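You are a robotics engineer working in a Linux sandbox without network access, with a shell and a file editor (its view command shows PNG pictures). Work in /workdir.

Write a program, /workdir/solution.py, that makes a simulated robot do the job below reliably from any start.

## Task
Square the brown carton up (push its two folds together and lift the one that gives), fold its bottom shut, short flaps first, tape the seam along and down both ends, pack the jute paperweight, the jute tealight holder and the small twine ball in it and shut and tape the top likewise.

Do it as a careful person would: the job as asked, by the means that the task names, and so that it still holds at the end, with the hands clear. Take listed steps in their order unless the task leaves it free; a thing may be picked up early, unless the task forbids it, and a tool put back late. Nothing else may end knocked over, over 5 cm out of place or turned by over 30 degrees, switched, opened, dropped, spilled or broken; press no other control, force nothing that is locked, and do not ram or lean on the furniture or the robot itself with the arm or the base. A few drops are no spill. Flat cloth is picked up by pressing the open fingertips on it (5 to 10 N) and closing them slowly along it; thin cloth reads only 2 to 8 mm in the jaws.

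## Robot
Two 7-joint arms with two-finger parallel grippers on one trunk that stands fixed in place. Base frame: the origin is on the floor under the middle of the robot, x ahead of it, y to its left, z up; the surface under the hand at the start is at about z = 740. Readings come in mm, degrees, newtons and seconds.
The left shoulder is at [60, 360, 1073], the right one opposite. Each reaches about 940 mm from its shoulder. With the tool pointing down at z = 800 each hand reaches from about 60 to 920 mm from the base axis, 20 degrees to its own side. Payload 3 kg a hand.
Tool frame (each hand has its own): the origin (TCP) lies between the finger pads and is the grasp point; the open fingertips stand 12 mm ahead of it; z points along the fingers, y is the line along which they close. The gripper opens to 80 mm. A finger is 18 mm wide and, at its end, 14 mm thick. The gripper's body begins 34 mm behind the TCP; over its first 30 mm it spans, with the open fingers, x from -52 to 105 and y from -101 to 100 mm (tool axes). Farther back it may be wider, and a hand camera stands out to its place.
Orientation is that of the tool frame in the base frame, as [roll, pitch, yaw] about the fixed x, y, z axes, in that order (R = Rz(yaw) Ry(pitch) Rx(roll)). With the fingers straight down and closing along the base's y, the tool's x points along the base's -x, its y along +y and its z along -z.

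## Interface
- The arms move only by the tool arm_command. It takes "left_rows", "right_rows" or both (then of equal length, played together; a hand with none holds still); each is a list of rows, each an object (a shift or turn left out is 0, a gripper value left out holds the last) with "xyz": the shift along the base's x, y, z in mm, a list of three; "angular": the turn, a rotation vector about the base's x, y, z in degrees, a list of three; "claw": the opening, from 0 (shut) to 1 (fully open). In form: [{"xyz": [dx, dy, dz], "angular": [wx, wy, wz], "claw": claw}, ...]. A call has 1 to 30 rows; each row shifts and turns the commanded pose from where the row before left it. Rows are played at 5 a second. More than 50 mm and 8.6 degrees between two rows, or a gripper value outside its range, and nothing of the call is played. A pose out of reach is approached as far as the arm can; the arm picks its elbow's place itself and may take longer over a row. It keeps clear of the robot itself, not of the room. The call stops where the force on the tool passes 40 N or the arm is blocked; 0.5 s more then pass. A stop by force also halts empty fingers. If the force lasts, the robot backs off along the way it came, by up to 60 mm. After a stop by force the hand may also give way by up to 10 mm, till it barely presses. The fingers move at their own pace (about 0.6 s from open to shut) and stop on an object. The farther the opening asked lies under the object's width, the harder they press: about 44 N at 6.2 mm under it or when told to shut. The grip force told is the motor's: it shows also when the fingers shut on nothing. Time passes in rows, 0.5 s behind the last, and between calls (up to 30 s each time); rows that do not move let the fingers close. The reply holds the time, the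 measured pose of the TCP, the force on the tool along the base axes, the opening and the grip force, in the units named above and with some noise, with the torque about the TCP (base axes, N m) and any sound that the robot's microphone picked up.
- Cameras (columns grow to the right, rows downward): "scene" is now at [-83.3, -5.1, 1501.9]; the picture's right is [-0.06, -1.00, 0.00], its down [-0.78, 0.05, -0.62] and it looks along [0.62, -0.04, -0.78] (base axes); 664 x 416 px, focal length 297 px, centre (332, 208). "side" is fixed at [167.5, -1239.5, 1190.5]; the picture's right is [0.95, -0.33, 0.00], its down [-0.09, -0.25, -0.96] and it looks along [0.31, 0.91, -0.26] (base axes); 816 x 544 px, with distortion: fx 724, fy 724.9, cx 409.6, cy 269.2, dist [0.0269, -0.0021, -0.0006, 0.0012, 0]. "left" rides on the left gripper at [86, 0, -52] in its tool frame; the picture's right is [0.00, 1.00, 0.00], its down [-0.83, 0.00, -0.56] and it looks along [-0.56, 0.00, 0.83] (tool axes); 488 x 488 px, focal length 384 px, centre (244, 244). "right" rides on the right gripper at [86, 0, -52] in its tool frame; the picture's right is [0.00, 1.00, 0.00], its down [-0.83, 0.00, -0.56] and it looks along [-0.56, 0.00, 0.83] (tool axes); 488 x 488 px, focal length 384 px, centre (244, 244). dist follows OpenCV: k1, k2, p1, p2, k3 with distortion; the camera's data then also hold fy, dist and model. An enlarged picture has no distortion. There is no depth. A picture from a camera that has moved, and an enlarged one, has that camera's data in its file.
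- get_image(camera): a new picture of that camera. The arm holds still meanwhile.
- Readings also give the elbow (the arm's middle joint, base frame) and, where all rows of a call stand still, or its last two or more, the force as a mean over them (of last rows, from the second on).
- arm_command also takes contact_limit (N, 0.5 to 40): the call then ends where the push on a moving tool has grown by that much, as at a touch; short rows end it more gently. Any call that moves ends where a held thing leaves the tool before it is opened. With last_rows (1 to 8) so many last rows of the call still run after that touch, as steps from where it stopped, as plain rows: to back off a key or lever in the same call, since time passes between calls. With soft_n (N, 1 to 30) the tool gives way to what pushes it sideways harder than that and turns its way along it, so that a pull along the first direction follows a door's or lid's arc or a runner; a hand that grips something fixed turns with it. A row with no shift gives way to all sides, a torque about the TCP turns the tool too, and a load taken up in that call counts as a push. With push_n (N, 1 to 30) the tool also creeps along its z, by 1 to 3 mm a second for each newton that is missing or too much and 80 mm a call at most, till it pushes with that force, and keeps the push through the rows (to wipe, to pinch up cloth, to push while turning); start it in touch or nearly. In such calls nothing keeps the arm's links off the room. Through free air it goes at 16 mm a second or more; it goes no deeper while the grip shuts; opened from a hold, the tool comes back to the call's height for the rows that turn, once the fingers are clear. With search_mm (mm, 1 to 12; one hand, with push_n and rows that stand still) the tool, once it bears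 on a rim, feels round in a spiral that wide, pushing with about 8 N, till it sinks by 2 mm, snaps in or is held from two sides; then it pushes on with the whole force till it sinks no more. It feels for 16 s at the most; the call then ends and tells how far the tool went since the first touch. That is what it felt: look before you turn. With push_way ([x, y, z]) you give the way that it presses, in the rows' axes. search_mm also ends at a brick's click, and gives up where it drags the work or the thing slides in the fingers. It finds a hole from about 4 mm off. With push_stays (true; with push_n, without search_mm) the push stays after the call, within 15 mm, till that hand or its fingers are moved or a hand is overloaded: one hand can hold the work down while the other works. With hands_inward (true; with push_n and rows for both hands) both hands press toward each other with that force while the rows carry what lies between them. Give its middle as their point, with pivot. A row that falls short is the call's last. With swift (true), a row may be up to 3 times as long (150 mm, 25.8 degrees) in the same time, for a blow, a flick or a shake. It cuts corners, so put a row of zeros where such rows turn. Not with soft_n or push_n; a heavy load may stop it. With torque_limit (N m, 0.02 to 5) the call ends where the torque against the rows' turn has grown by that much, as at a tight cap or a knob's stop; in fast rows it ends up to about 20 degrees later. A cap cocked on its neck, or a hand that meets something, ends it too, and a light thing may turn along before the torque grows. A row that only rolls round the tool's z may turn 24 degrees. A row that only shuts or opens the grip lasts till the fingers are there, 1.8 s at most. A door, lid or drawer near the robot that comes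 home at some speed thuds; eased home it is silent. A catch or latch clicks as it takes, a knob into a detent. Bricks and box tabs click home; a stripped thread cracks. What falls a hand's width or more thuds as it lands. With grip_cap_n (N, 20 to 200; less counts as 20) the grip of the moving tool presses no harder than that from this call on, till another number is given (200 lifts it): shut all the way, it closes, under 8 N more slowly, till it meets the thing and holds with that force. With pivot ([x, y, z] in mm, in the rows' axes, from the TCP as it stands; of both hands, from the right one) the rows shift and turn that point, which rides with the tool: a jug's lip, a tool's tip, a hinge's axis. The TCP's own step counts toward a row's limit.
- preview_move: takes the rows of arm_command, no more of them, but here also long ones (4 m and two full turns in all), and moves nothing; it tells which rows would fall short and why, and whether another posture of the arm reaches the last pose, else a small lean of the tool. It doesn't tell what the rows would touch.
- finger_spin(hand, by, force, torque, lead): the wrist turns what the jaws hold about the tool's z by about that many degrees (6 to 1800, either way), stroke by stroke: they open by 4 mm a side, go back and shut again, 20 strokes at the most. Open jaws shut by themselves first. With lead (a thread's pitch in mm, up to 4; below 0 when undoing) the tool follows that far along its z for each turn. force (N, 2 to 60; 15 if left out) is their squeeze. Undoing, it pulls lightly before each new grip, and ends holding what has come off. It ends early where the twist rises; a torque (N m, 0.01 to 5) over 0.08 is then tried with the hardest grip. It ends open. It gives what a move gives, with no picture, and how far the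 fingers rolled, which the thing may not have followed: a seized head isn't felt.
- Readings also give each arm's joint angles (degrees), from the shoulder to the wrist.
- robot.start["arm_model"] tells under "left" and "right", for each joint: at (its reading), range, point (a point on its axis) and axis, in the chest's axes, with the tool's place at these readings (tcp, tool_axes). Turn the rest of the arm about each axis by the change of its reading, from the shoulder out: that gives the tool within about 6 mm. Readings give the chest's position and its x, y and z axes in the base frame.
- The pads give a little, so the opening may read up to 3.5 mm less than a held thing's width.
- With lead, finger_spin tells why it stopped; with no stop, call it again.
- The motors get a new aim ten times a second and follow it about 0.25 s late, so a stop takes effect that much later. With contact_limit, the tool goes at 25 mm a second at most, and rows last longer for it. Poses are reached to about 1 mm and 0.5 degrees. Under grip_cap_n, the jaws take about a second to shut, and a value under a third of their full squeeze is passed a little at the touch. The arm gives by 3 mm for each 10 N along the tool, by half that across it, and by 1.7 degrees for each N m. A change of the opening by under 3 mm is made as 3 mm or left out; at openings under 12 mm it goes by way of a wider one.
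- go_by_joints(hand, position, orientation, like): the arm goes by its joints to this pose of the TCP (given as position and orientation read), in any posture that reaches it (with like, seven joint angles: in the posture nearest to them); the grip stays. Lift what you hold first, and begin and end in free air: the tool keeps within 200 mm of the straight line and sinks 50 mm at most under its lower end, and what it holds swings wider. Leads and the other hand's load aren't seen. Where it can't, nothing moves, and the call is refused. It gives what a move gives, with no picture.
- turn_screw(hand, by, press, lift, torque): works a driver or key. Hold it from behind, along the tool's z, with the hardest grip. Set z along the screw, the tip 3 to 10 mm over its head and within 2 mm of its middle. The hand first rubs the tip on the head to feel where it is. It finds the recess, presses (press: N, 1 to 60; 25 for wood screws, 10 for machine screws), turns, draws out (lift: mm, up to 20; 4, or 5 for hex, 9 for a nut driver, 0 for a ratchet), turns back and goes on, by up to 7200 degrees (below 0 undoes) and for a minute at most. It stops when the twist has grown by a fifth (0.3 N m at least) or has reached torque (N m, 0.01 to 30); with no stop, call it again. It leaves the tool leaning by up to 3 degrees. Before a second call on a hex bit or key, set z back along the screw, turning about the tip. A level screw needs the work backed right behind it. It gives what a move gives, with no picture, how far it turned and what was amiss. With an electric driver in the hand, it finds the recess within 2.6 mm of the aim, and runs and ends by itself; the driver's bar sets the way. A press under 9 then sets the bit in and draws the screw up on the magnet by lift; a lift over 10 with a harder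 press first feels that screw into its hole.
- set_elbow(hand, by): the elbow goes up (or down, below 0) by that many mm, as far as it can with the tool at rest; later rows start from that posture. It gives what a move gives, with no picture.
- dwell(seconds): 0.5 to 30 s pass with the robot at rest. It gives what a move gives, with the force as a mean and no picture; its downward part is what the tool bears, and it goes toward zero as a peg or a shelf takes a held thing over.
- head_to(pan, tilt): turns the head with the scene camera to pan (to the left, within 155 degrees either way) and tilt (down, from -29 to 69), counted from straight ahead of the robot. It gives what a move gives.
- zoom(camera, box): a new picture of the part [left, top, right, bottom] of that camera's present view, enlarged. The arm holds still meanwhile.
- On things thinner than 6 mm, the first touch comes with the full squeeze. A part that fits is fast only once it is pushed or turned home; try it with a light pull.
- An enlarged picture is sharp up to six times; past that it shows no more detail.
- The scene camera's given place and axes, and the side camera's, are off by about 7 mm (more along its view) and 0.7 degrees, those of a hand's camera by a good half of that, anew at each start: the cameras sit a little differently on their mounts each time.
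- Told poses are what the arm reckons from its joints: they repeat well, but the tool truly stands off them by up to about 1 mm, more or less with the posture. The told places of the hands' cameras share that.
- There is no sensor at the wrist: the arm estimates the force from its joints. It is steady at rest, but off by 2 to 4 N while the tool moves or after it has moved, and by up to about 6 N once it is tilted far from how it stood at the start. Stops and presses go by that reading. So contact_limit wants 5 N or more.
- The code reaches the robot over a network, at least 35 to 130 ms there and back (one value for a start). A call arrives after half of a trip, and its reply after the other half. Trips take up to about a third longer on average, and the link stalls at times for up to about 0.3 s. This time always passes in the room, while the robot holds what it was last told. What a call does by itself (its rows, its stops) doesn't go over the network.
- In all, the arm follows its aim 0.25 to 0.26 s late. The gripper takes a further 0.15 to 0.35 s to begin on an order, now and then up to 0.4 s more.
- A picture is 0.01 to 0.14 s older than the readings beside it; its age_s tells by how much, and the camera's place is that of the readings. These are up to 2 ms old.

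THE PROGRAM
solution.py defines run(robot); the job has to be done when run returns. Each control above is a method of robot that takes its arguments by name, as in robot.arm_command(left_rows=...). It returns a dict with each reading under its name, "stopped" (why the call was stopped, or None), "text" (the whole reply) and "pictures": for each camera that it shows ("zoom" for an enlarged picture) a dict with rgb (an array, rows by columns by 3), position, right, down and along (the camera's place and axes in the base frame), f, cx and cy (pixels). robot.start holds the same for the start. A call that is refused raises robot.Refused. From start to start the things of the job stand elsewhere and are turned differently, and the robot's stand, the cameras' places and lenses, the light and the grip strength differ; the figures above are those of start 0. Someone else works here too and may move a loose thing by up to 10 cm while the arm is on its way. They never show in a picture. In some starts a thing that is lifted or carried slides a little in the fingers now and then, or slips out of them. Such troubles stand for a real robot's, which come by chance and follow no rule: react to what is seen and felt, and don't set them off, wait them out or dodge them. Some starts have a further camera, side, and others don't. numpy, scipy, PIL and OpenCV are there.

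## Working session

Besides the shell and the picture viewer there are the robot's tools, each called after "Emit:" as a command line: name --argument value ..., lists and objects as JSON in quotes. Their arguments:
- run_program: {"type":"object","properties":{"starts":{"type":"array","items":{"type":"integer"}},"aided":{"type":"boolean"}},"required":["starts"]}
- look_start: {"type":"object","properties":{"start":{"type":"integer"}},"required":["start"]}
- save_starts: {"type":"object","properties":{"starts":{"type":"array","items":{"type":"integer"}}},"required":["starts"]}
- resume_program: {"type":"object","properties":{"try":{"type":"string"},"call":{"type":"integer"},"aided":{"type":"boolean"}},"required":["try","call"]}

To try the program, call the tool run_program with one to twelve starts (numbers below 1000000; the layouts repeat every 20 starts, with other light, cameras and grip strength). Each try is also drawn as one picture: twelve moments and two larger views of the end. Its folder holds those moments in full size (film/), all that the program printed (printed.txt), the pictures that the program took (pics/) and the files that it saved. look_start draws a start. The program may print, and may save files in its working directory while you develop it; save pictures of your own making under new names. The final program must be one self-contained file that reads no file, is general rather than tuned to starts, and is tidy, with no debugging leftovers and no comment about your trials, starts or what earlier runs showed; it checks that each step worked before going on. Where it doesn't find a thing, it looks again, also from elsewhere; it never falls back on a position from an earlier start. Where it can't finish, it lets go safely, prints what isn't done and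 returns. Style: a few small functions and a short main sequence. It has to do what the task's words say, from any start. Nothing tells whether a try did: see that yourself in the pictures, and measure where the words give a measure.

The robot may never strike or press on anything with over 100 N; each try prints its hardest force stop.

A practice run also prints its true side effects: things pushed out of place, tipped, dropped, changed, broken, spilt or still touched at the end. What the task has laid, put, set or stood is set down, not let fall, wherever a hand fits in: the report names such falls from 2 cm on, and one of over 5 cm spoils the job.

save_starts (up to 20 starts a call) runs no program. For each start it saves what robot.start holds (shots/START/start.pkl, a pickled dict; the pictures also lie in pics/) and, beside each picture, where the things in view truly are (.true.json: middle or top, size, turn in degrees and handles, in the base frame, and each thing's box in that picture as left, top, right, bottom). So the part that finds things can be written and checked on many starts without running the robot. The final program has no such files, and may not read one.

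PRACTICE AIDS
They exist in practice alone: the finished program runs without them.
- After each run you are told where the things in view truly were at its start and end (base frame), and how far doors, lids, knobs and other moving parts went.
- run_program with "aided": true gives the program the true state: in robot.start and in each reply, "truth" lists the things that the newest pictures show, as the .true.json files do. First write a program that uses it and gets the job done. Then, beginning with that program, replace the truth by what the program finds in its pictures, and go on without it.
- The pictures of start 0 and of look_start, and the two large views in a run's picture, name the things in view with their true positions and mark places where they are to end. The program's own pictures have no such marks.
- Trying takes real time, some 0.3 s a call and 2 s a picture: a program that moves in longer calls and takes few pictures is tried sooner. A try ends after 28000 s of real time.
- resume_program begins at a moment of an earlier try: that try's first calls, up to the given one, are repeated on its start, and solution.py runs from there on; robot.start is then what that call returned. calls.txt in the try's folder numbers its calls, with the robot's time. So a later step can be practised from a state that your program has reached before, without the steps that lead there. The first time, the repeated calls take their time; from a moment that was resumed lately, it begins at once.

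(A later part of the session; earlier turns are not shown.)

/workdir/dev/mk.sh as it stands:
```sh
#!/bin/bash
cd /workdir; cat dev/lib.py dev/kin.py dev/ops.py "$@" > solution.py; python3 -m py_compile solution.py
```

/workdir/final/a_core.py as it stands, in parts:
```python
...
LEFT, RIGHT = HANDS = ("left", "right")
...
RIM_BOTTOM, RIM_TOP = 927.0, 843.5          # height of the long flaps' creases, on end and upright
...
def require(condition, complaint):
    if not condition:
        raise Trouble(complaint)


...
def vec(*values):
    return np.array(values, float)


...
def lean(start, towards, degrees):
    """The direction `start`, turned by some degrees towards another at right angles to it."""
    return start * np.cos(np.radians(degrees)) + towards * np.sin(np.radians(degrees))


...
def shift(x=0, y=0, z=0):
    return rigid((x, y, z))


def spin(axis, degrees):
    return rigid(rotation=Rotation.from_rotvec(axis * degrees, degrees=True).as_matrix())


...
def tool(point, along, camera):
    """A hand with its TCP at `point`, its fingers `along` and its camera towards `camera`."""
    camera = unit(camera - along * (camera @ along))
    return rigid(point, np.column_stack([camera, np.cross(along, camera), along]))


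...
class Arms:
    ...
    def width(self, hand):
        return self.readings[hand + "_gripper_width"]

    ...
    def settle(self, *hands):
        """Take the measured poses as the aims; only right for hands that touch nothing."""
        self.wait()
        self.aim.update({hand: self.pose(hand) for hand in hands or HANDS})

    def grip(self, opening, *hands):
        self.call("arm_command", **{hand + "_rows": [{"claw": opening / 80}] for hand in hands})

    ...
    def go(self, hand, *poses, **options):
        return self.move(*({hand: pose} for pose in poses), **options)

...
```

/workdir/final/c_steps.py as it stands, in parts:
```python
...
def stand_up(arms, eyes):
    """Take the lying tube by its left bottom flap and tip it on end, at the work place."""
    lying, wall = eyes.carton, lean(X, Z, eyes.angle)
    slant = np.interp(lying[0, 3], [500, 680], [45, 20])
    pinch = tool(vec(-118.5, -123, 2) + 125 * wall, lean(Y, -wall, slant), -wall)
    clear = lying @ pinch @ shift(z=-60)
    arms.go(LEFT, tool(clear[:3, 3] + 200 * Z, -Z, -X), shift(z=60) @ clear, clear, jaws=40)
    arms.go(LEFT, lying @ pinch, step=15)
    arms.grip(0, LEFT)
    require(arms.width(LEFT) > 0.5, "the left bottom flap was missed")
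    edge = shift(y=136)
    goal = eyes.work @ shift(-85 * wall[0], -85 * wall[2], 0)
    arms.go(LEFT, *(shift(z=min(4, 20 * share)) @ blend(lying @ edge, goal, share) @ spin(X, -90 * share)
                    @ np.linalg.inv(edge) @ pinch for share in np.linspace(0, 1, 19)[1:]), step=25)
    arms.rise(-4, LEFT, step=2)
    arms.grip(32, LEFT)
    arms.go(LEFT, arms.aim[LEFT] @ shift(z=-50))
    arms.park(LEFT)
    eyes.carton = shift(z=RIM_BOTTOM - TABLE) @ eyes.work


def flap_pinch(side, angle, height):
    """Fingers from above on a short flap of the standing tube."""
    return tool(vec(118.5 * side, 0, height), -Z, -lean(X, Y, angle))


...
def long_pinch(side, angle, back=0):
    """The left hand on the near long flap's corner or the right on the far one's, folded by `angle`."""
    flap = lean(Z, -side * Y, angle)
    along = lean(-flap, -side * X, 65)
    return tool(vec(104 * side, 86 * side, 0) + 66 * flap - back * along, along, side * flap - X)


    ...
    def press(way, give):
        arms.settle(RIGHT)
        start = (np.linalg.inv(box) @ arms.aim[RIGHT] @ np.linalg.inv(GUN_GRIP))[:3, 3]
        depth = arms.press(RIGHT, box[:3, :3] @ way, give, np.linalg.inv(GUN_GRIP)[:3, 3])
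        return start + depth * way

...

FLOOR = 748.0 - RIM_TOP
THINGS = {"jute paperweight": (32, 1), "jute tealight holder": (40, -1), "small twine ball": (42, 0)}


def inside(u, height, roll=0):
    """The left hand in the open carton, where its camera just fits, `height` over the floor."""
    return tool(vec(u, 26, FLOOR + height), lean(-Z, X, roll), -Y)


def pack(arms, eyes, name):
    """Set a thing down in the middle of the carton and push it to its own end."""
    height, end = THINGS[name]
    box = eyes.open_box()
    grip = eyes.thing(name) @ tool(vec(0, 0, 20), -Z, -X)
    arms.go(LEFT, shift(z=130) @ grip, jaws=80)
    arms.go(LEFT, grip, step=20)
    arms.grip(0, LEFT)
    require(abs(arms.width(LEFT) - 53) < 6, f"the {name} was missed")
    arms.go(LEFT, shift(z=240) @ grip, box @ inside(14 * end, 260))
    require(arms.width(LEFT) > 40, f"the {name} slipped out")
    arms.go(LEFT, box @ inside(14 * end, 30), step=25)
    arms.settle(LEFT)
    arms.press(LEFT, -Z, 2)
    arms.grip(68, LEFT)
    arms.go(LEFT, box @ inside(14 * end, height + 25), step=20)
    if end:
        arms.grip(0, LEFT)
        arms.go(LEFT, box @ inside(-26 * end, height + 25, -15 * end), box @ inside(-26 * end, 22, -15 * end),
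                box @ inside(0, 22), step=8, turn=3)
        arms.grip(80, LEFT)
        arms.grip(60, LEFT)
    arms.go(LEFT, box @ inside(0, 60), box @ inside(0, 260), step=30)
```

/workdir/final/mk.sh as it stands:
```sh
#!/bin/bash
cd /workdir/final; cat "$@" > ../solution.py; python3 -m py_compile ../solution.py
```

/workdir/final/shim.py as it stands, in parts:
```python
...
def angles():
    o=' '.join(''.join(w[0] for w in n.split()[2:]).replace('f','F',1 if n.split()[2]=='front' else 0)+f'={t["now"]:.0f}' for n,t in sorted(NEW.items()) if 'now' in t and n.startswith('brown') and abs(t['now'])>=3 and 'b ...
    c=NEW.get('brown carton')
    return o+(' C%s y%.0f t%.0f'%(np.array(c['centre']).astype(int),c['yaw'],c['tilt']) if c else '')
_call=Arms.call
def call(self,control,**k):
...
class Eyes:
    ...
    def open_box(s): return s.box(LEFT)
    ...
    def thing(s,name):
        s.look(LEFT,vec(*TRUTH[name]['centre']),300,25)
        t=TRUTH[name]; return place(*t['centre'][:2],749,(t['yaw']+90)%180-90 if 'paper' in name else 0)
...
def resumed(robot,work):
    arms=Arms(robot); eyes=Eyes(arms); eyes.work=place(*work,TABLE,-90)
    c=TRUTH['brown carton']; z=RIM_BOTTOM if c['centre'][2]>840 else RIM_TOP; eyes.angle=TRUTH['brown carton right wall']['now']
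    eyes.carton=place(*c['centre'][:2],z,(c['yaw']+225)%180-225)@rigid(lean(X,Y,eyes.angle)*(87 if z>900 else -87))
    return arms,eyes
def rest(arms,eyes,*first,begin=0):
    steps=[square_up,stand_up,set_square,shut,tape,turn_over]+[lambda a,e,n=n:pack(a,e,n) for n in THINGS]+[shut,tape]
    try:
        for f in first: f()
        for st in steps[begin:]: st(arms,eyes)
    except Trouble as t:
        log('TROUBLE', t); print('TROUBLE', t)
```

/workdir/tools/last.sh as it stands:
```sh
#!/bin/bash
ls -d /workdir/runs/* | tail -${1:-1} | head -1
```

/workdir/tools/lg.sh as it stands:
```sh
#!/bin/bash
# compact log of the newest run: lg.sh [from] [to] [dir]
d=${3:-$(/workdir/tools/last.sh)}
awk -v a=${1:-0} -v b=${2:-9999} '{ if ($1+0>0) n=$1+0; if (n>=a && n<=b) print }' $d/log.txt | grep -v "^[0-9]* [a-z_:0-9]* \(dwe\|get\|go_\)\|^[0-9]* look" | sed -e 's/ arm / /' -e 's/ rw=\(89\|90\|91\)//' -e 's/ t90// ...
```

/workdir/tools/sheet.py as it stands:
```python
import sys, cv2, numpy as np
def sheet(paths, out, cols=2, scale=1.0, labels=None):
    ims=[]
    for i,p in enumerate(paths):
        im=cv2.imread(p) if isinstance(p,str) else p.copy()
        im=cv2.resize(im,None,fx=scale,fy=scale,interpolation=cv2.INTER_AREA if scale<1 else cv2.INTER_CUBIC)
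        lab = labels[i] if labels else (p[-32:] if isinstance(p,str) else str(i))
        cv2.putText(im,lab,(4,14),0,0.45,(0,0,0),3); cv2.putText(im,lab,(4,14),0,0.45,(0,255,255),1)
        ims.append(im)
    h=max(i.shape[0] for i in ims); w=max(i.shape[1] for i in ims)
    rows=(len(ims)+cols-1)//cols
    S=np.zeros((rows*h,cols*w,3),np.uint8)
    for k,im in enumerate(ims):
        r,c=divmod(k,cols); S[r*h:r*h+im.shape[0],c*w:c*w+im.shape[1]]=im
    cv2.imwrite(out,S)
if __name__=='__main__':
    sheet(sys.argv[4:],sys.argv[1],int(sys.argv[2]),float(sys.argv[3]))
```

Emit:
resume_program --try "041_start0" --call 69 --aided true

```text
start 0: the program ran to its end; ended at 401 s after 130 calls; force stops 0; side effects: carton back top is still touched; picture: runs/042_start0/film.png
truly, at the start (base frame, mm): brown carton middle [547.0, -151.0, 742.0], turned -83.0 degrees; jute paperweight middle [496.0, 182.0, 765.0], turned 20.0 degrees; brown carton inside top [503.0, -156.0, 828.0], turned -83.0 degrees; jute tealight holder middle [530.0, 88.0, 769.0], turned 20.0 degrees; small twine ball middle [462.0, 276.0, 770.0], turned 20.0 degrees; brown carton back bottom flap middle [474.0, -330.0, 752.0], turned to 0.0 degrees (shut 90.0, open 0.0); brown carton back wall middle [568.0, -319.0, 752.0], turned to 178.0 degrees (shut 90.0, open 0.0); brown carton right bottom flap middle [482.0, -365.0, 745.0], turned to -0.0 degrees (shut 90.0, open 0.0); brown carton right wall middle [572.0, -354.0, 745.0], turned to 2.0 degrees (shut 90.0, open 0.0); project board middle [496.0, 182.0, 744.0], turned 20.0 degrees; brown carton front bottom flap middle [454.0, -162.0, 742.0], turned to 0.0 degrees (shut 90.0, open 0.0); brown carton back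 top flap middle [661.0, -308.0, 752.0], turned to 0.0 degrees (shut 90.0, open 0.0); brown carton left bottom flap middle [454.0, -126.0, 749.0], turned to 0.0 degrees (shut 90.0, open 0.0); brown carton left wall middle [543.0, -116.0, 749.0], turned to 2.0 degrees (shut 90.0, open 0.0); brown carton right top flap middle [661.0, -343.0, 745.0], turned to -0.0 degrees (shut 90.0, open 0.0); brown carton front top flap middle [640.0, -139.0, 742.0], turned to 0.0 degrees (shut 90.0, open 0.0)
truly, at the end (base frame, mm): brown carton middle [464.0, -241.0, 792.0], turned -90.0 degrees; jute paperweight middle [407.0, -306.0, 764.0], turned 0.0 degrees; brown carton inside top [377.0, -241.0, 748.0], turned -90.0 degrees; jute tealight holder middle [404.0, -230.0, 766.0], turned 21.0 degrees; small twine ball middle [462.0, 276.0, 770.0], turned 20.0 degrees; brown carton front bottom flap middle [420.0, -241.0, 742.0], turned to 90.2 degrees (shut 90.0, open 0.0); brown carton right bottom flap middle [377.0, -320.0, 746.0], turned to 89.9 degrees (shut 90.0, open 0.0); brown carton back bottom flap middle [333.0, -241.0, 742.0], turned to 90.2 degrees (shut 90.0, open 0.0); brown carton right wall middle [376.0, -363.0, 792.0], turned to 89.8 degrees (shut 90.0, open 0.0); brown carton front top flap middle [464.0, -241.0, 886.0], turned to 0.1 degrees (shut 90.0, open 0.0); brown carton back wall middle [290.0, -241.0, 792.0], turned to 90.2 degrees (shut 90.0, open 0.0); brown carton left bottom flap middle [377.0, -163.0, 746.0], turned to 89.9 degrees (shut 90.0, open 0.0); brown carton right top flap middle [377.0, -363.0, 882.0], turned to -0.0 degrees (shut 90.0, open 0.0); brown carton back top flap middle [291.0, -241.0, 886.0], turned to 1.8 degrees (shut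 90.0, open 0.0); brown carton left wall middle [377.0, -119.0, 792.0], turned to 89.8 degrees (shut 90.0, open 0.0); brown carton left top flap middle [377.0, -119.0, 882.0], turned to -0.3 degrees (shut 90.0, open 0.0)
truly, parts that move: brown carton back bottom flap turns from 90 (shut) to 0 (open) degrees: 0 at the start, 0 to 90.3 on the way, 90.2 at the end; brown carton back wall turns from 90 (shut) to 0 (open) degrees: 178 at the start, 53.5 to 178 on the way, 90.2 at the end; brown carton right bottom flap turns from 90 (shut) to 0 (open) degrees: -0 at the start, -0 to 123.8 on the way, 89.9 at the end; brown carton right wall turns from 90 (shut) to 0 (open) degrees: 2 at the start, 2 to 126.5 on the way, 89.8 at the end; brown carton front bottom flap turns from 90 (shut) to 0 (open) degrees: 0 at the start, -1.9 to 90.3 on the way, 90.2 at the end; brown carton back top flap turns from 90 (shut) to 0 (open) degrees: 0 at the start, 0 to 2.8 on the way, 1.8 at the end; brown carton left bottom flap turns from 90 (shut) to 0 (open) degrees: 0 at the start, -1.2 to 125.3 on the way, 89.9 at the end; brown carton left wall turns from 90 (shut) to 0 (open) degrees: 2 at the start, 2 to 126.5 on the way, 89.8 at the end
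TROUBLE the arm was stopped (stopped in row 11 (left hand): the arm was blocked (forearm on something outside); the commanded pose is now the measured one)
```

```bash
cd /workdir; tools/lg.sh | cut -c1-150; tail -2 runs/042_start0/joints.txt
```

```text
2 fold_long_flaps:333 L[294 -53 1022] F[0 2 -3] w31.8 | lbf=75 rbf=74 C[294 -219 876] y-90
3 fold_long_flaps:334 R[360 -219 1073] F[0 -1 0] w80.0 
4 fold_long_flaps:335 R[360 -220 936] F[0 -1 3] w80.0 | lbf=93 rbf=93 C[293 -219 876] y-90
5 fold_half:328 L[294 -117 993] F[-1 2 -2] w31.8 | lbf=92 rbf=93 C[293 -219 876] y-90
6 fold_half:329 L[294 -117 993] F[-1 2 -2] w3.2 
7 fold_half:331 L[332 -117 981] F[-3 3 -1] w3.2 | Fbf=35 lbf=92 rbf=93 C[294 -219 876] y-90
8 fold_long_flaps:337 R[403 -416 1129] F[-1 1 1] w80.0 | Fbf=34 lbf=87 rbf=84 C[296 -219 877] y-90
9 fold_long_flaps:338 R[466 -387 1022] F[0 0 0] w32.5 | Fbf=35 lbf=87 rbf=84 C[296 -219 877] y-90
10 fold_half:328 R[467 -324 992] F[-1 0 -1] w32.5 
11 fold_half:329 R[467 -324 993] F[1 -1 -1] w3.2 | Fbf=35 lbf=87 rbf=85 C[294 -219 877] y-90
12 fold_half:331 R[429 -323 981] F[2 4 2] w3.2 | bbf=34 Fbf=35 lbf=86 rbf=86 C[293 -219 877] y-91
13 fold_long_flaps:340 L[358 -117 947] F[-6 4 8] w3.5 R[404 -324 946] F[3 2 16] w3.5 | bbf=73 Fbf=72 lbf=89 rbf=89 C[294 -219 876] y-90
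15 fold_long_flaps:342 L[341 -116 974] F[0 2 -4] w3.2 R[420 -324 974] F[-2 2 -2] w3.2 | bbf=45 Fbf=45 lbf=88 rbf=88 C[294 -218 876] y-90
16 fold_long_flaps:343 L[341 -117 974] F[0 4 -4] w16.2 R[420 -324 974] F[-2 2 -2] w16.2 | bbf=41 Fbf=41 lbf=87 rbf=87 C[294 -219 876] y-90
17 fold_long_flaps:344 L[380 1 1092] F[-1 3 -3] w16.2 R[380 -442 1093] F[-2 1 -2] w16.2 
18 fold_long_flaps:345 R[380 -442 1092] F[-2 1 -2] w16.2 
20 fold_long_flaps:346 L[381 -182 1012] F[0 0 -1] w75.8 
21 fold_long_flaps:347 L[382 -182 946] F[2 0 12] w75.0 | bbf=87 Fbf=87 lbf=90 rbf=90 C[294 -219 876] y-90
23 fold_long_flaps:349 L[381 -181 1072] F[-1 1 -1] w75.8 | bbf=51 Fbf=51 lbf=88 rbf=88 C[293 -219 876] y-90
27 take_gun:379 R[440 -584 923] F[1 0 3] w44.2 
28 take_gun:380 R[441 -584 773] F[0 0 2] w44.2 
29 take_gun:381 R[441 -584 773] F[-1 -1 1] w22.0 
31 take_gun:384 R[442 -584 1022] F[-1 1 -5] w22.0 
   box [ 380.  -219.5  927. ] -90.0 89.7
35 hold_shut:397 L[373 -221 1230] F[0 0 -1] w0.0 
37 hold_shut:399 L[312 -187 1003] F[0 0 0] w0.0 
39 hold_shut:401 L[321 -189 945] F[0 -1 6] w0.0 | bbf=51 Fbf=85 lbf=90 rbf=89 C[295 -219 876] y-90
40 hold_shut:402 L[321 -190 942] F[2 -1 14] w0.0 | bbf=51 Fbf=90 lbf=90 rbf=90 C[295 -219 876] y-90
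41 roll:408 R[383 -55 1060] F[-1 2 -4] w22.0 
43 roll:408 R[382 -63 1059] F[0 3 -6] w22.0 
45 press:413 R[382 -68 1059] F[0 2 -7] w22.0 
46 press:413 R[382 -74 1060] F[-1 5 -7] w22.0 
47 press:413 R[382 -74 1060] F[-1 6 -7] w22.0 
   pressed 13.1
48 roll:408 R[382 -75 1108] F[-2 5 -8] w22.0 | bbf=51 Fbf=90 lbf=90 rbf=90 C[295 -219 876] y-90 HEARD rip
49 roll:408 R[394 -96 1187] F[0 2 -6] w22.0 | bbf=51 Fbf=90 lbf=90 rbf=90 C[295 -219 876] y-90
51 roll:408 R[383 -96 1131] F[-2 0 -2] w22.0 | bbf=87 Fbf=90 lbf=90 rbf=90 C[296 -219 876] y-90
52 lay_tape:424 R[383 -96 1128] F[-2 0 -2] w22.0 | bbf=89 Fbf=90 lbf=90 rbf=90 C[295 -219 876] y-90
53 lay_tape:424 R[383 -95 1126] F[-2 1 4] w22.0 | bbf=90 Fbf=90 lbf=90 rbf=90 C[295 -219 876] y-90 HEARD rip
54 lay_tape:424 R[383 -95 1126] F[-1 1 8] w22.0 | bbf=90 Fbf=90 lbf=90 rbf=90 C[295 -219 876] y-90
   pressed 7.0
55 roll:408 R[383 -328 1127] F[-2 4 7] w22.0 | bbf=90 Fbf=90 lbf=90 rbf=90 C[294 -219 876] y-90 HEARD rip, rip, rip, rip, rip
56 roll:408 R[383 -336 1127] F[-1 3 9] w22.0 | bbf=90 Fbf=90 lbf=90 rbf=90 C[294 -219 876] y-90
57 roll:408 R[383 -469 1073] F[0 1 -4] w22.0 
59 press:413 R[383 -465 1073] F[0 0 -7] w22.0 
60 press:413 R[383 -461 1073] F[0 -2 -7] w22.0 
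61 press:413 R[382 -460 1073] F[-1 -4 -6] w22.0 | bbf=90 Fbf=90 lbf=90 rbf=90 C[294 -219 876] y-90 HEARD rip
   pressed 10.9
62 roll:408 R[383 -458 1028] F[-1 -3 -4] w22.0 
63 roll:408 R[383 -441 1039] F[-1 -4 -6] w22.0 | bbf=90 Fbf=90 lbf=90 rbf=90 C[294 -219 876] y-90 HEARD snap
64 roll:408 R[383 -495 1039] F[-2 3 -6] w22.0 | bbf=90 Fbf=90 lbf=90 rbf=90 C[294 -219 876] y-90
65 roll:408 R[383 -529 1216] F[-2 0 -8] w22.0 
66 put_gun_back:389 R[442 -584 793] F[-1 1 -3] w22.0 
67 put_gun_back:390 R[441 -584 773] F[0 -1 -2] w22.0 
68 put_gun_back:391 R[441 -584 774] F[1 -1 1] w44.0 
69 put_gun_back:392 R[441 -584 1081] F[1 -1 2] w44.0 
71 tape:447 L[301 -127 1082] F[2 -1 -4] w0.0 
72 tape:448 L[301 -128 1082] F[3 0 -3] w0.0 
   box [ 381.  -219.3  927. ] -90.0 89.8
77 turn_over:469 L[403 38 1072] F[1 -1 0] w40.0 R[404 -476 1073] F[0 0 0] w40.0 
78 turn_over:470 L[380 -70 848] F[0 4 -2] w40.0 R[381 -368 849] F[0 1 0] w40.0 
80 turn_over:473 L[381 -82 848] F[0 16 -1] w40.2 R[382 -357 848] F[0 -12 4] w40.0 | bbf=90 Fbf=90 lbf=90 rbf=90 C[295 -219 876] y-90
81 turn_over:474 L[381 -85 926] F[-1 15 -4] w40.0 R[379 -359 925] F[-2 -11 -4] w40.2 | bbf=90 Fbf=90 lbf=90 rbf=90 C[465 -221 963] y-90 t135
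82 turn_over:474 L[382 -83 836] F[0 12 -3] w40.0 R[380 -358 836] F[-2 -10 0] w40.2 | bbf=90 Fbf=90 lbf=90 rbf=90 C[468 -220 801] y-90
83 turn_over:475 L[380 -72 829] F[-1 3 -3] w40.0 R[380 -369 828] F[-2 3 -1] w40.0 | bbf=90 Fbf=90 lbf=90 rbf=90 C[467 -221 792] y-90
84 turn_over:476 L[402 36 1072] F[0 1 -2] w40.0 R[402 -477 1071] F[0 2 -1] w40.0 | lbf=90 rbf=90 C[467 -221 792] y-90
85 turn_over:477 L[402 35 1079] F[2 -1 -1] w40.0 R[402 -478 1080] F[-1 1 -1] w40.0 
   box [ 380.  -220.7  843.5] -90.0 89.8
94 pack:497 L[495 182 898] F[1 -1 -2] w80.0 | Fbf=90 lbf=90 C[467 -221 792] y-90
95 pack:498 L[495 182 768] F[1 0 -1] w80.0 | bbf=90 Fbf=90 lbf=90 C[467 -221 792] y-90
96 pack:499 L[495 182 768] F[2 -1 -1] w51.8 
97 pack:501 L[405 -235 1006] F[0 0 -2] w51.8 | bbf=90 Fbf=90 lbf=90 rbf=90 C[467 -221 792] y-90
98 pack:503 L[405 -235 776] F[1 -1 -1] w51.8 | bbf=90 Fbf=90 lbf=90 rbf=90 C[466 -221 792] y-90
100 pack:505 L[405 -235 775] F[1 -1 -3] w51.8 
101 pack:505 L[405 -235 774] F[1 -2 -2] w51.8 
102 pack:505 L[405 -235 772] F[1 0 -3] w51.8 
103 pack:505 L[406 -236 773] F[2 1 -3] w51.8 | bbf=90 Fbf=90 lbf=90 rbf=90 C[467 -221 792] y-90
   pressed 5.9
104 pack:506 L[406 -236 773] F[2 1 -1] w67.8 | bbf=90 Fbf=90 lbf=90 rbf=90 C[466 -221 792] y-90
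105 pack:507 L[406 -234 805] F[-1 -1 -3] w67.8 
106 pack:509 L[406 -235 806] F[1 -1 -1] w0.0 
107 pack:510 L[406 -223 774] F[1 1 -1] w0.0 | bbf=90 Fbf=90 lbf=90 rbf=90 C[464 -240 794] y-90
108 pack:512 L[407 -222 773] F[2 0 -1] w80.0 | bbf=90 Fbf=90 lbf=90 rbf=90 C[464 -242 792] y-90
109 pack:513 L[406 -223 774] F[1 2 0] w60.0 | bbf=90 Fbf=90 lbf=90 rbf=90 C[464 -242 793] y-90
110 pack:514 L[406 -221 1009] F[1 1 -2] w60.0 | bbf=90 Fbf=90 lbf=90 rbf=90 C[464 -240 792] y-90
   box [ 377.  -239.7  843.5] -90.0 89.8
117 pack:497 L[530 88 899] F[1 0 -2] w80.0 | Fbf=90 lbf=90 C[464 -240 792] y-90
118 pack:498 L[530 89 769] F[0 0 -1] w80.0 | bbf=90 Fbf=90 lbf=90 C[464 -240 792] y-90
119 pack:499 L[529 89 769] F[0 0 -1] w54.0 
120 pack:501 L[403 -226 1008] F[1 1 -2] w54.0 | bbf=90 Fbf=90 lbf=90 rbf=90 C[464 -240 792] y-90
121 pack:503 L[403 -226 778] F[0 0 -1] w54.0 
123 pack:505 L[404 -226 777] F[1 0 -2] w54.0 
124 pack:505 L[404 -226 774] F[0 1 -1] w54.0 
125 pack:505 L[404 -226 773] F[1 -1 -2] w54.0 
126 pack:505 L[404 -227 774] F[0 0 -1] w54.0 
   pressed 7.1
127 pack:506 L[403 -227 773] F[0 0 0] w68.0 | bbf=90 Fbf=90 lbf=90 rbf=90 C[464 -241 792] y-90
128 pack:507 L[402 -226 814] F[2 -2 -1] w68.0 
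129 pack:509 L[402 -226 813] F[2 -2 -1] w0.0 
130 pack:510 L[405 -271 799] F[-1 0 -2] w0.0 | bbf=90 Fbf=90 lbf=90 rbf=90 C[464 -241 792] y-90 STOP stopped in row 11 (left hand): the arm was blocke
TROUBLE the was stopped (stopped in row 11 (left hand): the arm was blocked (forearm on something outside); the commanded pose is now the measured one
129 [33.3, 47.8, 30.7, 94.4, -31.4, 46.8, 77.8] [-13.0, -34.0, -24.2, 147.4, -14.7, 64.8, -27.1]
130 [32.4, 52.5, 30.9, 94.6, -32.3, 28.1, 77.3] [-13.0, -34.0, -24.2, 147.4, -14.8, 64.8, -27.1]
```

View /workdir/runs/042_start0/film.png

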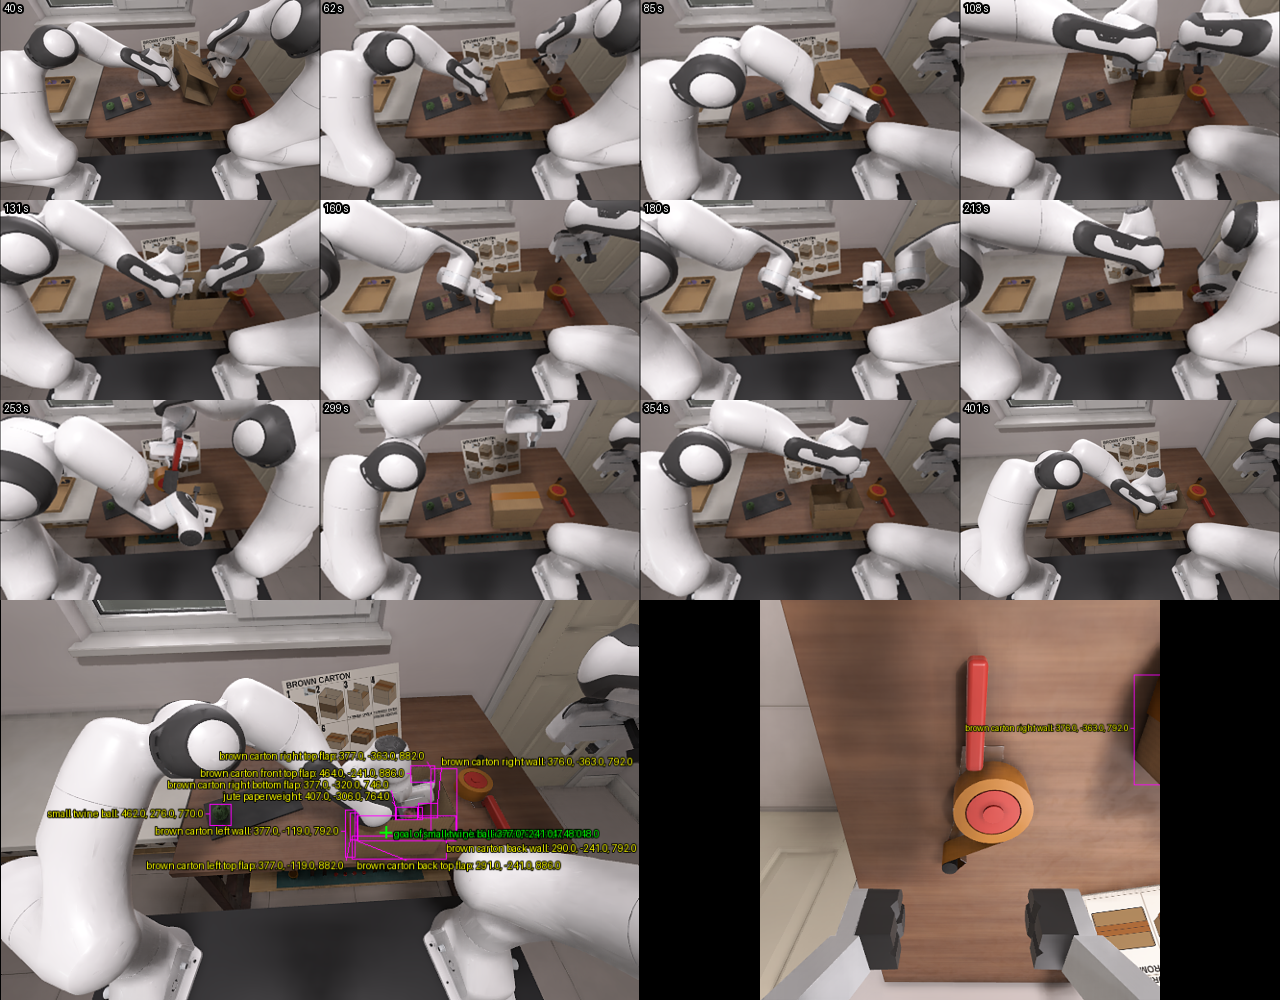

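```bash
cd /workdir/final && python3 - <<'E'
s=open('c_steps.py').read()
s=s.replace("vec(-118.5, -123, 2)","vec(-121.5, -123, 2)").replace("vec(118.5 * side, 0, height)","vec(121.5 * side, 0, height)").replace("86 * side, 0) + 66","87 * side, 0) + 66")
a=s.index('FLOOR = ')
s=s[:a]+'''FLOOR = 748.0 - RIM_TOP
THINGS = {"jute paperweight": (32, 1), "jute tealight holder": (40, -1), "small twine ball": (42, 0)}
GRIP_HEIGHT = 28


def inside(u, height, roll=0):
    """The left hand in the open carton, `height` over its floor; the lean keeps the wrist off the flaps."""
    return shift(u, 21, FLOOR + height) @ spin(Y, -roll) @ tool(vec(0, 0, 0), lean(-Z, -Y, 5), -Y)


def pack(arms, eyes, name):
    """Set a thing down as near its end of the carton as the hand fits, and push it the rest of the way."""
    height, end = THINGS[name]
    box = eyes.open_box()
    grip = eyes.thing(name) @ tool(GRIP_HEIGHT * Z, lean(-Z, -X, 5), -X)
    arms.go(LEFT, shift(z=130) @ grip, jaws=80)
    arms.go(LEFT, grip, step=20)
    arms.grip(0, LEFT)
    require(abs(arms.width(LEFT) - 53) < 6, f"the {name} was missed")
    arms.go(LEFT, shift(z=240) @ grip, box @ inside(0, 260))
    require(arms.width(LEFT) > 40, f"the {name} slipped out")
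    arms.settle(LEFT)
    arms.go(LEFT, box @ inside(0, 60), box @ inside(20 * end, GRIP_HEIGHT + 8), step=20)
    arms.press(LEFT, -Z, 2)
    arms.grip(62, LEFT)
    arms.go(LEFT, box @ inside(18 * end, height + 22), step=20)
    if end:
        arms.grip(0, LEFT)
        arms.go(LEFT, box @ inside(-26 * end, height + 22, -7 * end), box @ inside(-26 * end, height, -7 * end),
                box @ inside(2 * end, height), step=6, turn=3)
        arms.grip(80, LEFT)
        arms.grip(60, LEFT)
    arms.go(LEFT, box @ inside(0, 70), box @ inside(0, 260), step=30)
'''
open('c_steps.py','w').write(s)
s=open('shim.py').read()
s=s.replace("    return o+(","    o+=''.join(' %s%s'%(n.split()[1][:3],np.array(NEW[n]['centre']).astype(int)) for n in THINGS if n in NEW and NEW[n]['centre'][1]<-40 and NEW[n]['centre'][2]<800)\n    return o+(")
s=s.replace("and 'back wall' not in n","and abs(t['now']-90)>1.5 and 'back wall' not in n")
open('shim.py','w').write(s)
E
cat > z_exp.py <<'E'


def run(robot):
    arms,eyes=resumed(robot,(380,-221)); arms.call('get_image',camera='scene')
    rest(arms,eyes,begin=6)
E
./mk.sh a_core.py c_steps.py shim.py z_exp.py
```

```text
(no output)
```

Emit:
resume_program --try "042_start0" --call 156 --aided true

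```text
start 0: the program ran to its end; ended at 432 s after 64 calls; force stops 0; side effects: order ball is still touched; picture: runs/043_start0/film.png
truly, at the start (base frame, mm): brown carton middle [547.0, -151.0, 742.0], turned -83.0 degrees; jute paperweight middle [496.0, 182.0, 765.0], turned 20.0 degrees; brown carton inside top [503.0, -156.0, 828.0], turned -83.0 degrees; jute tealight holder middle [530.0, 88.0, 769.0], turned 20.0 degrees; small twine ball middle [462.0, 276.0, 770.0], turned 20.0 degrees; brown carton back bottom flap middle [474.0, -330.0, 752.0], turned to 0.0 degrees (shut 90.0, open 0.0); brown carton back wall middle [568.0, -319.0, 752.0], turned to 178.0 degrees (shut 90.0, open 0.0); brown carton right bottom flap middle [482.0, -365.0, 745.0], turned to -0.0 degrees (shut 90.0, open 0.0); brown carton right wall middle [572.0, -354.0, 745.0], turned to 2.0 degrees (shut 90.0, open 0.0); project board middle [496.0, 182.0, 744.0], turned 20.0 degrees; brown carton front bottom flap middle [454.0, -162.0, 742.0], turned to 0.0 degrees (shut 90.0, open 0.0); brown carton back top flap middle [661.0, -308.0, 752.0], turned to 0.0 degrees (shut 90.0, open 0.0); brown carton left bottom flap middle [454.0, -126.0, 749.0], turned to 0.0 degrees (shut 90.0, open 0.0); brown carton left wall middle [543.0, -116.0, 749.0], turned to 2.0 degrees (shut 90.0, open 0.0); brown carton right top flap middle [661.0, -343.0, 745.0], turned to -0.0 degrees (shut 90.0, open 0.0); brown carton front top flap middle [640.0, -139.0, 742.0], turned to 0.0 degrees (shut 90.0, open 0.0)
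truly, at the end (base frame, mm): brown carton middle [467.0, -230.0, 792.0], turned -90.0 degrees; jute paperweight middle [399.0, -310.0, 764.0], turned 0.0 degrees; jute tealight holder middle [405.0, -145.0, 767.0], turned 15.0 degrees; small twine ball middle [462.0, 276.0, 770.0], turned 20.0 degrees; project board middle [496.0, 183.0, 744.0], turned 20.0 degrees; brown carton right top flap middle [380.0, -352.0, 882.0], turned to -0.5 degrees (shut 90.0, open 0.0); red tape gun middle [484.0, -567.0, 769.0], turned 0.0 degrees; brown carton right wall middle [379.0, -352.0, 792.0], turned to 89.8 degrees (shut 90.0, open 0.0); brown carton left wall middle [380.0, -108.0, 792.0], turned to 89.8 degrees (shut 90.0, open 0.0); brown carton left top flap middle [380.0, -108.0, 882.0], turned to -0.1 degrees (shut 90.0, open 0.0); brown carton back top flap middle [293.0, -230.0, 886.0], turned to 0.8 degrees (shut 90.0, open 0.0); brown carton front top flap middle [466.0, -230.0, 886.0], turned to 0.3 degrees (shut 90.0, open 0.0); brown carton left bottom flap middle [380.0, -151.0, 746.0], turned to 89.9 degrees (shut 90.0, open 0.0); brown carton right bottom flap middle [380.0, -308.0, 746.0], turned to 89.9 degrees (shut 90.0, open 0.0)
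truly, parts that move: brown carton back bottom flap turns from 90 (shut) to 0 (open) degrees: 0 at the start, 0 to 90.3 on the way, 90.2 at the end; brown carton back wall turns from 90 (shut) to 0 (open) degrees: 178 at the start, 90.1 to 178 on the way, 90.2 at the end; brown carton right bottom flap turns from 90 (shut) to 0 (open) degrees: -0 at the start, -0 to 93.1 on the way, 89.9 at the end; brown carton right wall turns from 90 (shut) to 0 (open) degrees: 2 at the start, 2 to 89.9 on the way, 89.8 at the end; brown carton front bottom flap turns from 90 (shut) to 0 (open) degrees: 0 at the start, -1.5 to 90.3 on the way, 90.2 at the end; brown carton back top flap turns from 90 (shut) to 0 (open) degrees: 0 at the start, 0 to 2.5 on the way, 0.8 at the end; brown carton left bottom flap turns from 90 (shut) to 0 (open) degrees: 0 at the start, 0 to 92.9 on the way, 89.9 at the end; brown carton left wall turns from 90 (shut) to 0 (open) degrees: 2 at the start, 2 to 89.9 on the way, 89.8 at the end
TROUBLE the small twine ball was missed
```

```bash
cd /workdir && tools/lg.sh | cut -c1-150 | grep -v "w[0-9.]* $" ; tail -3 runs/043_start0/log.txt | cut -c1-120
```

```text
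2 get | C[466 -220 792] y-90
   box [ 379.  -219.7  843.5] -90.0 89.8
14 pack:505 L[399 -241 784] F[1 -1 -2] w52.0 | pap[399 -241 774] C[466 -224 792] y-90
15 pack:506 L[399 -241 782] F[1 1 -2] w52.0 | pap[399 -241 772] C[466 -224 792] y-90
16 pack:506 L[399 -241 779] F[0 0 -2] w52.0 | pap[399 -241 769] C[466 -224 792] y-90
17 pack:506 L[399 -241 776] F[0 0 -2] w52.0 | pap[399 -241 767] C[466 -224 792] y-90
18 pack:506 L[398 -241 774] F[1 0 -3] w52.0 | pap[399 -241 764] C[466 -224 792] y-90
19 pack:506 L[399 -241 774] F[1 -1 0] w52.0 | pap[399 -241 764] C[467 -224 792] y-90
   pressed 11.9
20 pack:507 L[399 -241 772] F[1 0 -1] w62.0 | pap[399 -240 762] C[467 -224 792] y-90
21 pack:508 L[399 -238 801] F[0 0 -2] w62.0 | pap[399 -240 762] C[466 -224 792] y-90
23 pack:511 L[399 -223 780] F[1 2 -3] w0.0 | pap[399 -264 763] C[466 -230 792] y-90
24 pack:513 L[399 -223 779] F[0 0 -2] w79.8 | pap[399 -304 764] C[466 -230 792] y-90
   box [ 379.  -229.7  843.5] -90.0 89.8
38 pack:505 L[401 -210 784] F[0 -2 -1] w54.0 | pap[399 -303 764] tea[403 -210 778] C[466 -229 792] y-90
39 pack:506 L[401 -209 783] F[0 0 -1] w54.0 | pap[399 -303 764] tea[403 -210 777] C[466 -229 792] y-90
40 pack:506 L[401 -209 782] F[1 0 -1] w54.0 | pap[399 -303 764] tea[403 -210 775] C[466 -229 792] y-90
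41 pack:506 L[401 -210 781] F[0 1 0] w54.0 | pap[399 -303 764] tea[403 -210 774] C[466 -229 792] y-90
42 pack:506 L[401 -210 779] F[0 1 1] w54.0 | pap[399 -303 764] tea[403 -210 773] C[466 -229 792] y-90
43 pack:506 L[401 -209 778] F[0 1 0] w54.0 | pap[399 -303 764] tea[403 -210 772] C[466 -229 792] y-90
44 pack:506 L[401 -209 777] F[0 0 0] w54.0 | pap[399 -303 764] tea[403 -210 771] C[466 -229 792] y-90
45 pack:506 L[401 -209 776] F[1 1 1] w54.0 | pap[399 -303 764] tea[403 -210 769] C[466 -229 792] y-90
46 pack:506 L[401 -210 775] F[2 -1 0] w54.0 | pap[399 -303 764] tea[403 -210 768] C[466 -229 792] y-90
47 pack:506 L[401 -209 774] F[1 0 1] w54.0 | pap[399 -303 764] tea[403 -209 767] C[466 -229 792] y-90
   pressed 12.1
49 pack:507 L[401 -209 772] F[1 0 -1] w62.0 | pap[399 -303 764] tea[403 -211 766] C[466 -229 792] y-90
50 pack:508 L[401 -211 810] F[2 0 -3] w62.0 | pap[399 -302 764] tea[403 -211 766] C[466 -228 792] y-90
52 pack:511 L[401 -227 789] F[1 0 -2] w0.0 | pap[399 -303 764] tea[405 -187 767] C[467 -229 792] y-90
53 pack:513 L[401 -227 789] F[0 -1 -2] w79.8 | pap[399 -310 764] tea[405 -145 767] C[467 -230 792] y-90
   box [ 380.  -229.7  843.5] -90.0 89.8
TROUBLE the small twine ball was missed
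63 pack:499 arm L[464 277 776] F[1 -1 0] w79.8 | pap[399 -310 764] tea[405 -145 767] C[467 -230 792] y-90 t90
64 pack:500 arm L[463 276 776] F[0 -1 0] w44.2 | pap[399 -310 764] tea[405 -145 767] C[467 -230 792] y-90 t90
TROUBLE the small twine ball was missed
```

```bash
cd /workdir/final && python3 - <<'E'
s=open('c_steps.py').read()
s=s.replace('''    arms.grip(0, LEFT)
    require(abs(arms.width(LEFT) - 53) < 6''','''    arms.grip(0, LEFT, force=25)
    require(abs(arms.width(LEFT) - 50) < 10''').replace("arms.press(LEFT, -Z, 2)","arms.press(LEFT, -Z, 2.5)")
open('c_steps.py','w').write(s)
s=open('a_core.py').read()
s=s.replace('''    def grip(self, opening, *hands):
        self.call("arm_command", **{hand + "_rows": [{"claw": opening / 80}] for hand in hands})''','''    def grip(self, opening, *hands, force=200):
        rows = {hand + "_rows": [{"claw": opening / 80}] for hand in hands}
        self.call("arm_command", **rows, grip_cap_n=force)''')
open('a_core.py','w').write(s)
E
sed -i 's/begin=6/begin=8/' z_exp.py; ./mk.sh a_core.py c_steps.py shim.py z_exp.py; grep -n "^5[4-7] " ../runs/043_start0/log.txt | cut -c1-80
```

```text
58:54 pack:514 arm L[401 -227 789] F[0 -1 -2] w59.8 | pap[399 -310 764] tea[405 
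59:55 pack:515 arm L[401 -229 1008] F[2 -1 -1] w59.8 | pap[399 -310 764] tea[405
60:56 look:561 arm L[371 -229 1146] F[0 0 -2] w59.8 | pap[399 -310 764] tea[405 
61:57 look:561 dwe L[372 -229 1146] F[1 1 -1] w59.8 R[350 -600 1080] F[0 1 0] w4
```

Emit:
resume_program --try "043_start0" --call 211 --aided true

```text
start 0: the program ran to its end; ended at 568 s after 73 calls; force stops 0; side effects: carton back top is still touched; picture: runs/044_start0/film.png
truly, at the start (base frame, mm): brown carton middle [547.0, -151.0, 742.0], turned -83.0 degrees; jute paperweight middle [496.0, 182.0, 765.0], turned 20.0 degrees; brown carton inside top [503.0, -156.0, 828.0], turned -83.0 degrees; jute tealight holder middle [530.0, 88.0, 769.0], turned 20.0 degrees; small twine ball middle [462.0, 276.0, 770.0], turned 20.0 degrees; brown carton back bottom flap middle [474.0, -330.0, 752.0], turned to 0.0 degrees (shut 90.0, open 0.0); brown carton back wall middle [568.0, -319.0, 752.0], turned to 178.0 degrees (shut 90.0, open 0.0); brown carton right bottom flap middle [482.0, -365.0, 745.0], turned to -0.0 degrees (shut 90.0, open 0.0); brown carton right wall middle [572.0, -354.0, 745.0], turned to 2.0 degrees (shut 90.0, open 0.0); project board middle [496.0, 182.0, 744.0], turned 20.0 degrees; brown carton front bottom flap middle [454.0, -162.0, 742.0], turned to 0.0 degrees (shut 90.0, open 0.0); brown carton back top flap middle [661.0, -308.0, 752.0], turned to 0.0 degrees (shut 90.0, open 0.0); brown carton left bottom flap middle [454.0, -126.0, 749.0], turned to 0.0 degrees (shut 90.0, open 0.0); brown carton left wall middle [543.0, -116.0, 749.0], turned to 2.0 degrees (shut 90.0, open 0.0); brown carton right top flap middle [661.0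, -343.0, 745.0], turned to -0.0 degrees (shut 90.0, open 0.0); brown carton front top flap middle [640.0, -139.0, 742.0], turned to 0.0 degrees (shut 90.0, open 0.0)
truly, at the end (base frame, mm): brown carton middle [469.0, -223.0, 792.0], turned -91.0 degrees; small twine ball middle [404.0, -218.0, 765.0], turned 16.0 degrees; brown carton back top flap middle [339.0, -222.0, 846.0], turned to 86.1 degrees (shut 90.0, open 0.0); brown carton back wall middle [296.0, -221.0, 792.0], turned to 90.3 degrees (shut 90.0, open 0.0); brown carton left top flap middle [383.0, -143.0, 840.0], turned to 89.5 degrees (shut 90.0, open 0.0); brown carton front top flap middle [435.0, -222.0, 870.0], turned to 51.9 degrees (shut 90.0, open 0.0); brown carton right top flap middle [381.0, -301.0, 839.0], turned to 89.5 degrees (shut 90.0, open 0.0); brown carton back bottom flap middle [339.0, -222.0, 742.0], turned to 90.0 degrees (shut 90.0, open 0.0); brown carton left wall middle [384.0, -100.0, 792.0], turned to 89.7 degrees (shut 90.0, open 0.0); brown carton left bottom flap middle [383.0, -143.0, 745.0], turned to 89.7 degrees (shut 90.0, open 0.0); brown carton front bottom flap middle [426.0, -222.0, 742.0], turned to 90.0 degrees (shut 90.0, open 0.0); brown carton right bottom flap middle [381.0, -301.0, 745.0], turned to 89.7 degrees (shut 90.0, open 0.0); brown carton right wall middle [381.0, -344.0, 792.0], turned to 89.7 degrees (shut 90.0, open 0.0); red tape gun middle [494.0, -441.0, 778.0], turned -140.0 degrees; project board middle [496.0, 182.0, 744.0], turned 20.0 degrees
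truly, parts that move: brown carton back bottom flap turns from 90 (shut) to 0 (open) degrees: 0 at the start, 0 to 90.2 on the way, 90 at the end; brown carton back wall turns from 90 (shut) to 0 (open) degrees: 178 at the start, 90.2 to 178 on the way, 90.3 at the end; brown carton right bottom flap turns from 90 (shut) to 0 (open) degrees: -0 at the start, -0 to 90 on the way, 89.7 at the end; brown carton right wall turns from 90 (shut) to 0 (open) degrees: 2 at the start, 2 to 89.8 on the way, 89.7 at the end; brown carton front bottom flap turns from 90 (shut) to 0 (open) degrees: 0 at the start, 0 to 90.2 on the way, 90 at the end; brown carton back top flap turns from 90 (shut) to 0 (open) degrees: 0 at the start, -2.5 to 90.3 on the way, 86.1 at the end; brown carton left bottom flap turns from 90 (shut) to 0 (open) degrees: 0 at the start, 0 to 90 on the way, 89.7 at the end; brown carton left wall turns from 90 (shut) to 0 (open) degrees: 2 at the start, 2 to 89.8 on the way, 89.7 at the end
TROUBLE the arm was stopped (stopped in row 16 (right hand): the held thing left the tool; the commanded pose is now the measured one)
```

```bash
cd /workdir && tools/lg.sh 9 | cut -c1-140 | sed 's/ pap\[[0-9 -]*\]//; s/ tea\[[0-9 -]*\]//' | grep -v "w[0-9.]* $" | tail -42; grep -h "take_gun" runs/044_start0/log.txt | cut -c1-100; tail -1 runs/044_start0/joints.txt
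```

```text
9 pack:499 L[462 275 906] F[0 -1 0] w79.8 | C[468 -230 792] y-91
14 pack:506 L[402 -229 784] F[2 1 -2] w46.0 | twi[402 -229 779] C[468 -230 792] y-91
15 pack:507 L[402 -229 782] F[1 1 0] w46.0 | twi[402 -229 776] C[468 -230 792] y-91
16 pack:507 L[402 -229 780] F[1 0 0] w46.0 | twi[402 -229 774] C[468 -230 792] y-91
17 pack:507 L[402 -229 777] F[2 0 -1] w45.8 | twi[402 -229 772] C[468 -230 792] y-91
18 pack:507 L[403 -229 775] F[2 -1 0] w45.8 | twi[402 -229 769] C[468 -230 792] y-91
19 pack:507 L[403 -229 772] F[1 -1 0] w45.8 | twi[402 -229 767] C[468 -230 792] y-91
20 pack:507 L[402 -229 770] F[0 0 2] w45.8 | twi[402 -229 765] C[468 -230 792] y-91
   pressed 16.0
   box [ 381.  -228.2  843.5] -91.0 89.8
30 fold_short_flaps:314 L[406 -110 825] F[1 -1 2] w80.0 R[400 -348 825] F[2 2 8] w80.0 | ltf=122 rtf=123
32 fold_short_flaps:316 L[406 -116 897] F[2 -1 -2] w79.8 R[400 -340 897] F[-1 -1 -1] w80.0 | ltf=74 rtf=74 tea[408 -146 76
36 fold_long_flaps:336 R[360 -226 853] F[-1 -1 4] w80.0 | ltf=92 rtf=92 twi[401 -228 765] C[467 -229 792
38 fold_half:330 L[296 -124 908] F[-2 3 -4] w3.2 | ltf=92 rtf=92 twi[402 -228 765] C[467 -230 792] y-91
39 fold_half:332 L[334 -125 897] F[-2 3 1] w3.2 | btf=35 ltf=92 rtf=92 twi[402 -228 765] C[468 -230 792]
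40 fold_long_flaps:338 R[399 -424 1047] F[-1 2 1] w80.0 | btf=35 ltf=86 rtf=86 twi[403 -229 765] C[469 -
41 fold_long_flaps:339 R[465 -396 939] F[0 0 0] w32.0 | btf=35 ltf=86 rtf=86 twi[403 -229 765] C[469 -23
44 fold_half:332 R[428 -332 898] F[3 2 0] w3.2 | btf=35 Ftf=34 ltf=86 rtf=86 twi[402 -229 765] C[468 -23
45 fold_long_flaps:341 L[360 -126 863] F[-5 7 11] w3.5 R[402 -331 863] F[1 0 14] w3.5 | btf=72 Ftf=72 tw
47 fold_long_flaps:343 L[344 -126 889] F[1 4 1] w3.2 R[419 -331 890] F[-1 2 -1] w3.2 | btf=45 Ftf=45 ltf=87 rtf=87 tea[410
48 fold_long_flaps:344 L[344 -126 889] F[1 4 -2] w16.2 R[419 -331 890] F[-2 1 -2] w16.2 | btf=41 Ftf=41 ltf=87 rtf=87 tea[
49 fold_long_flaps:345 L[385 -8 1008] F[0 3 -2] w16.2 R[378 -448 1009] F[0 2 0] w16.2 | btf=41 Ftf=41 ltf=87 rtf=87 tea[41
53 fold_long_flaps:348 L[385 -192 861] F[2 1 12] w75.0 | btf=88 Ftf=87 twi[403 -229 765] C[469 -230 792]
55 fold_long_flaps:350 L[382 -191 987] F[0 0 -2] w75.8 | btf=52 Ftf=52 ltf=88 rtf=88 twi[403 -228 764] C
   box [ 381.  -228.2  843.5] -91.0 89.8
71 hold_shut:402 L[321 -196 862] F[1 0 5] w0.0 | btf=84 Ftf=52 twi[403 -228 764] C[468 -230 792] y-91
72 hold_shut:403 L[322 -198 858] F[2 0 13] w0.0 | Ftf=52 twi[403 -228 764] C[468 -230 792] y-91
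73 roll:409 R[381 -504 1137] F[-2 2 -2] w0.0 | btf=86 Ftf=52 twi[404 -218 765] C[469 -223 792] y-91 HEAR
TROUBLE the was stopped (stopped in row 16 (right hand): the held thing left the tool; the commanded pose is now the measured one)
59 take_gun:380 arm R[442 -585 923] F[1 0 2] w44.2 | btf=52 Ftf=52 ltf=88 rtf=88 pap[399 -308 763] t
60 take_gun:381 arm R[442 -584 772] F[0 0 2] w44.2 | btf=52 Ftf=52 ltf=88 rtf=88 pap[399 -308 763] t
61 take_gun:382 arm R[441 -584 772] F[0 0 1] w22.0 | btf=52 Ftf=52 ltf=88 rtf=88 pap[399 -308 763] t
62 take_gun:383 dwe L[383 -191 987] F[1 0 -2] w75.8 R[441 -584 772] F[0 1 3] w22.0 | btf=52 Ftf=52 l
63 take_gun:385 arm R[442 -584 1022] F[-2 1 -3] w22.0 | btf=52 Ftf=52 ltf=88 rtf=88 pap[399 -308 763
73 [52.8, 29.3, 21.5, 122.6, -110.1, 55.1, -36.4] [-2.7, 12.2, -15.2, 104.9, -13.0, 138.8, -44.4]
```

```bash
cd /workdir && ls runs/044_start0/film; python3 tools/sheet.py view/a.png 2 1 $(ls runs/044_start0/film/* | tail -4)
```

```text
00_332s.png
01_350s.png
02_368s.png
03_388s.png
04_409s.png
05_419s.png
06_442s.png
07_474s.png
08_499s.png
09_535s.png
10_563s.png
11_568s.png
```

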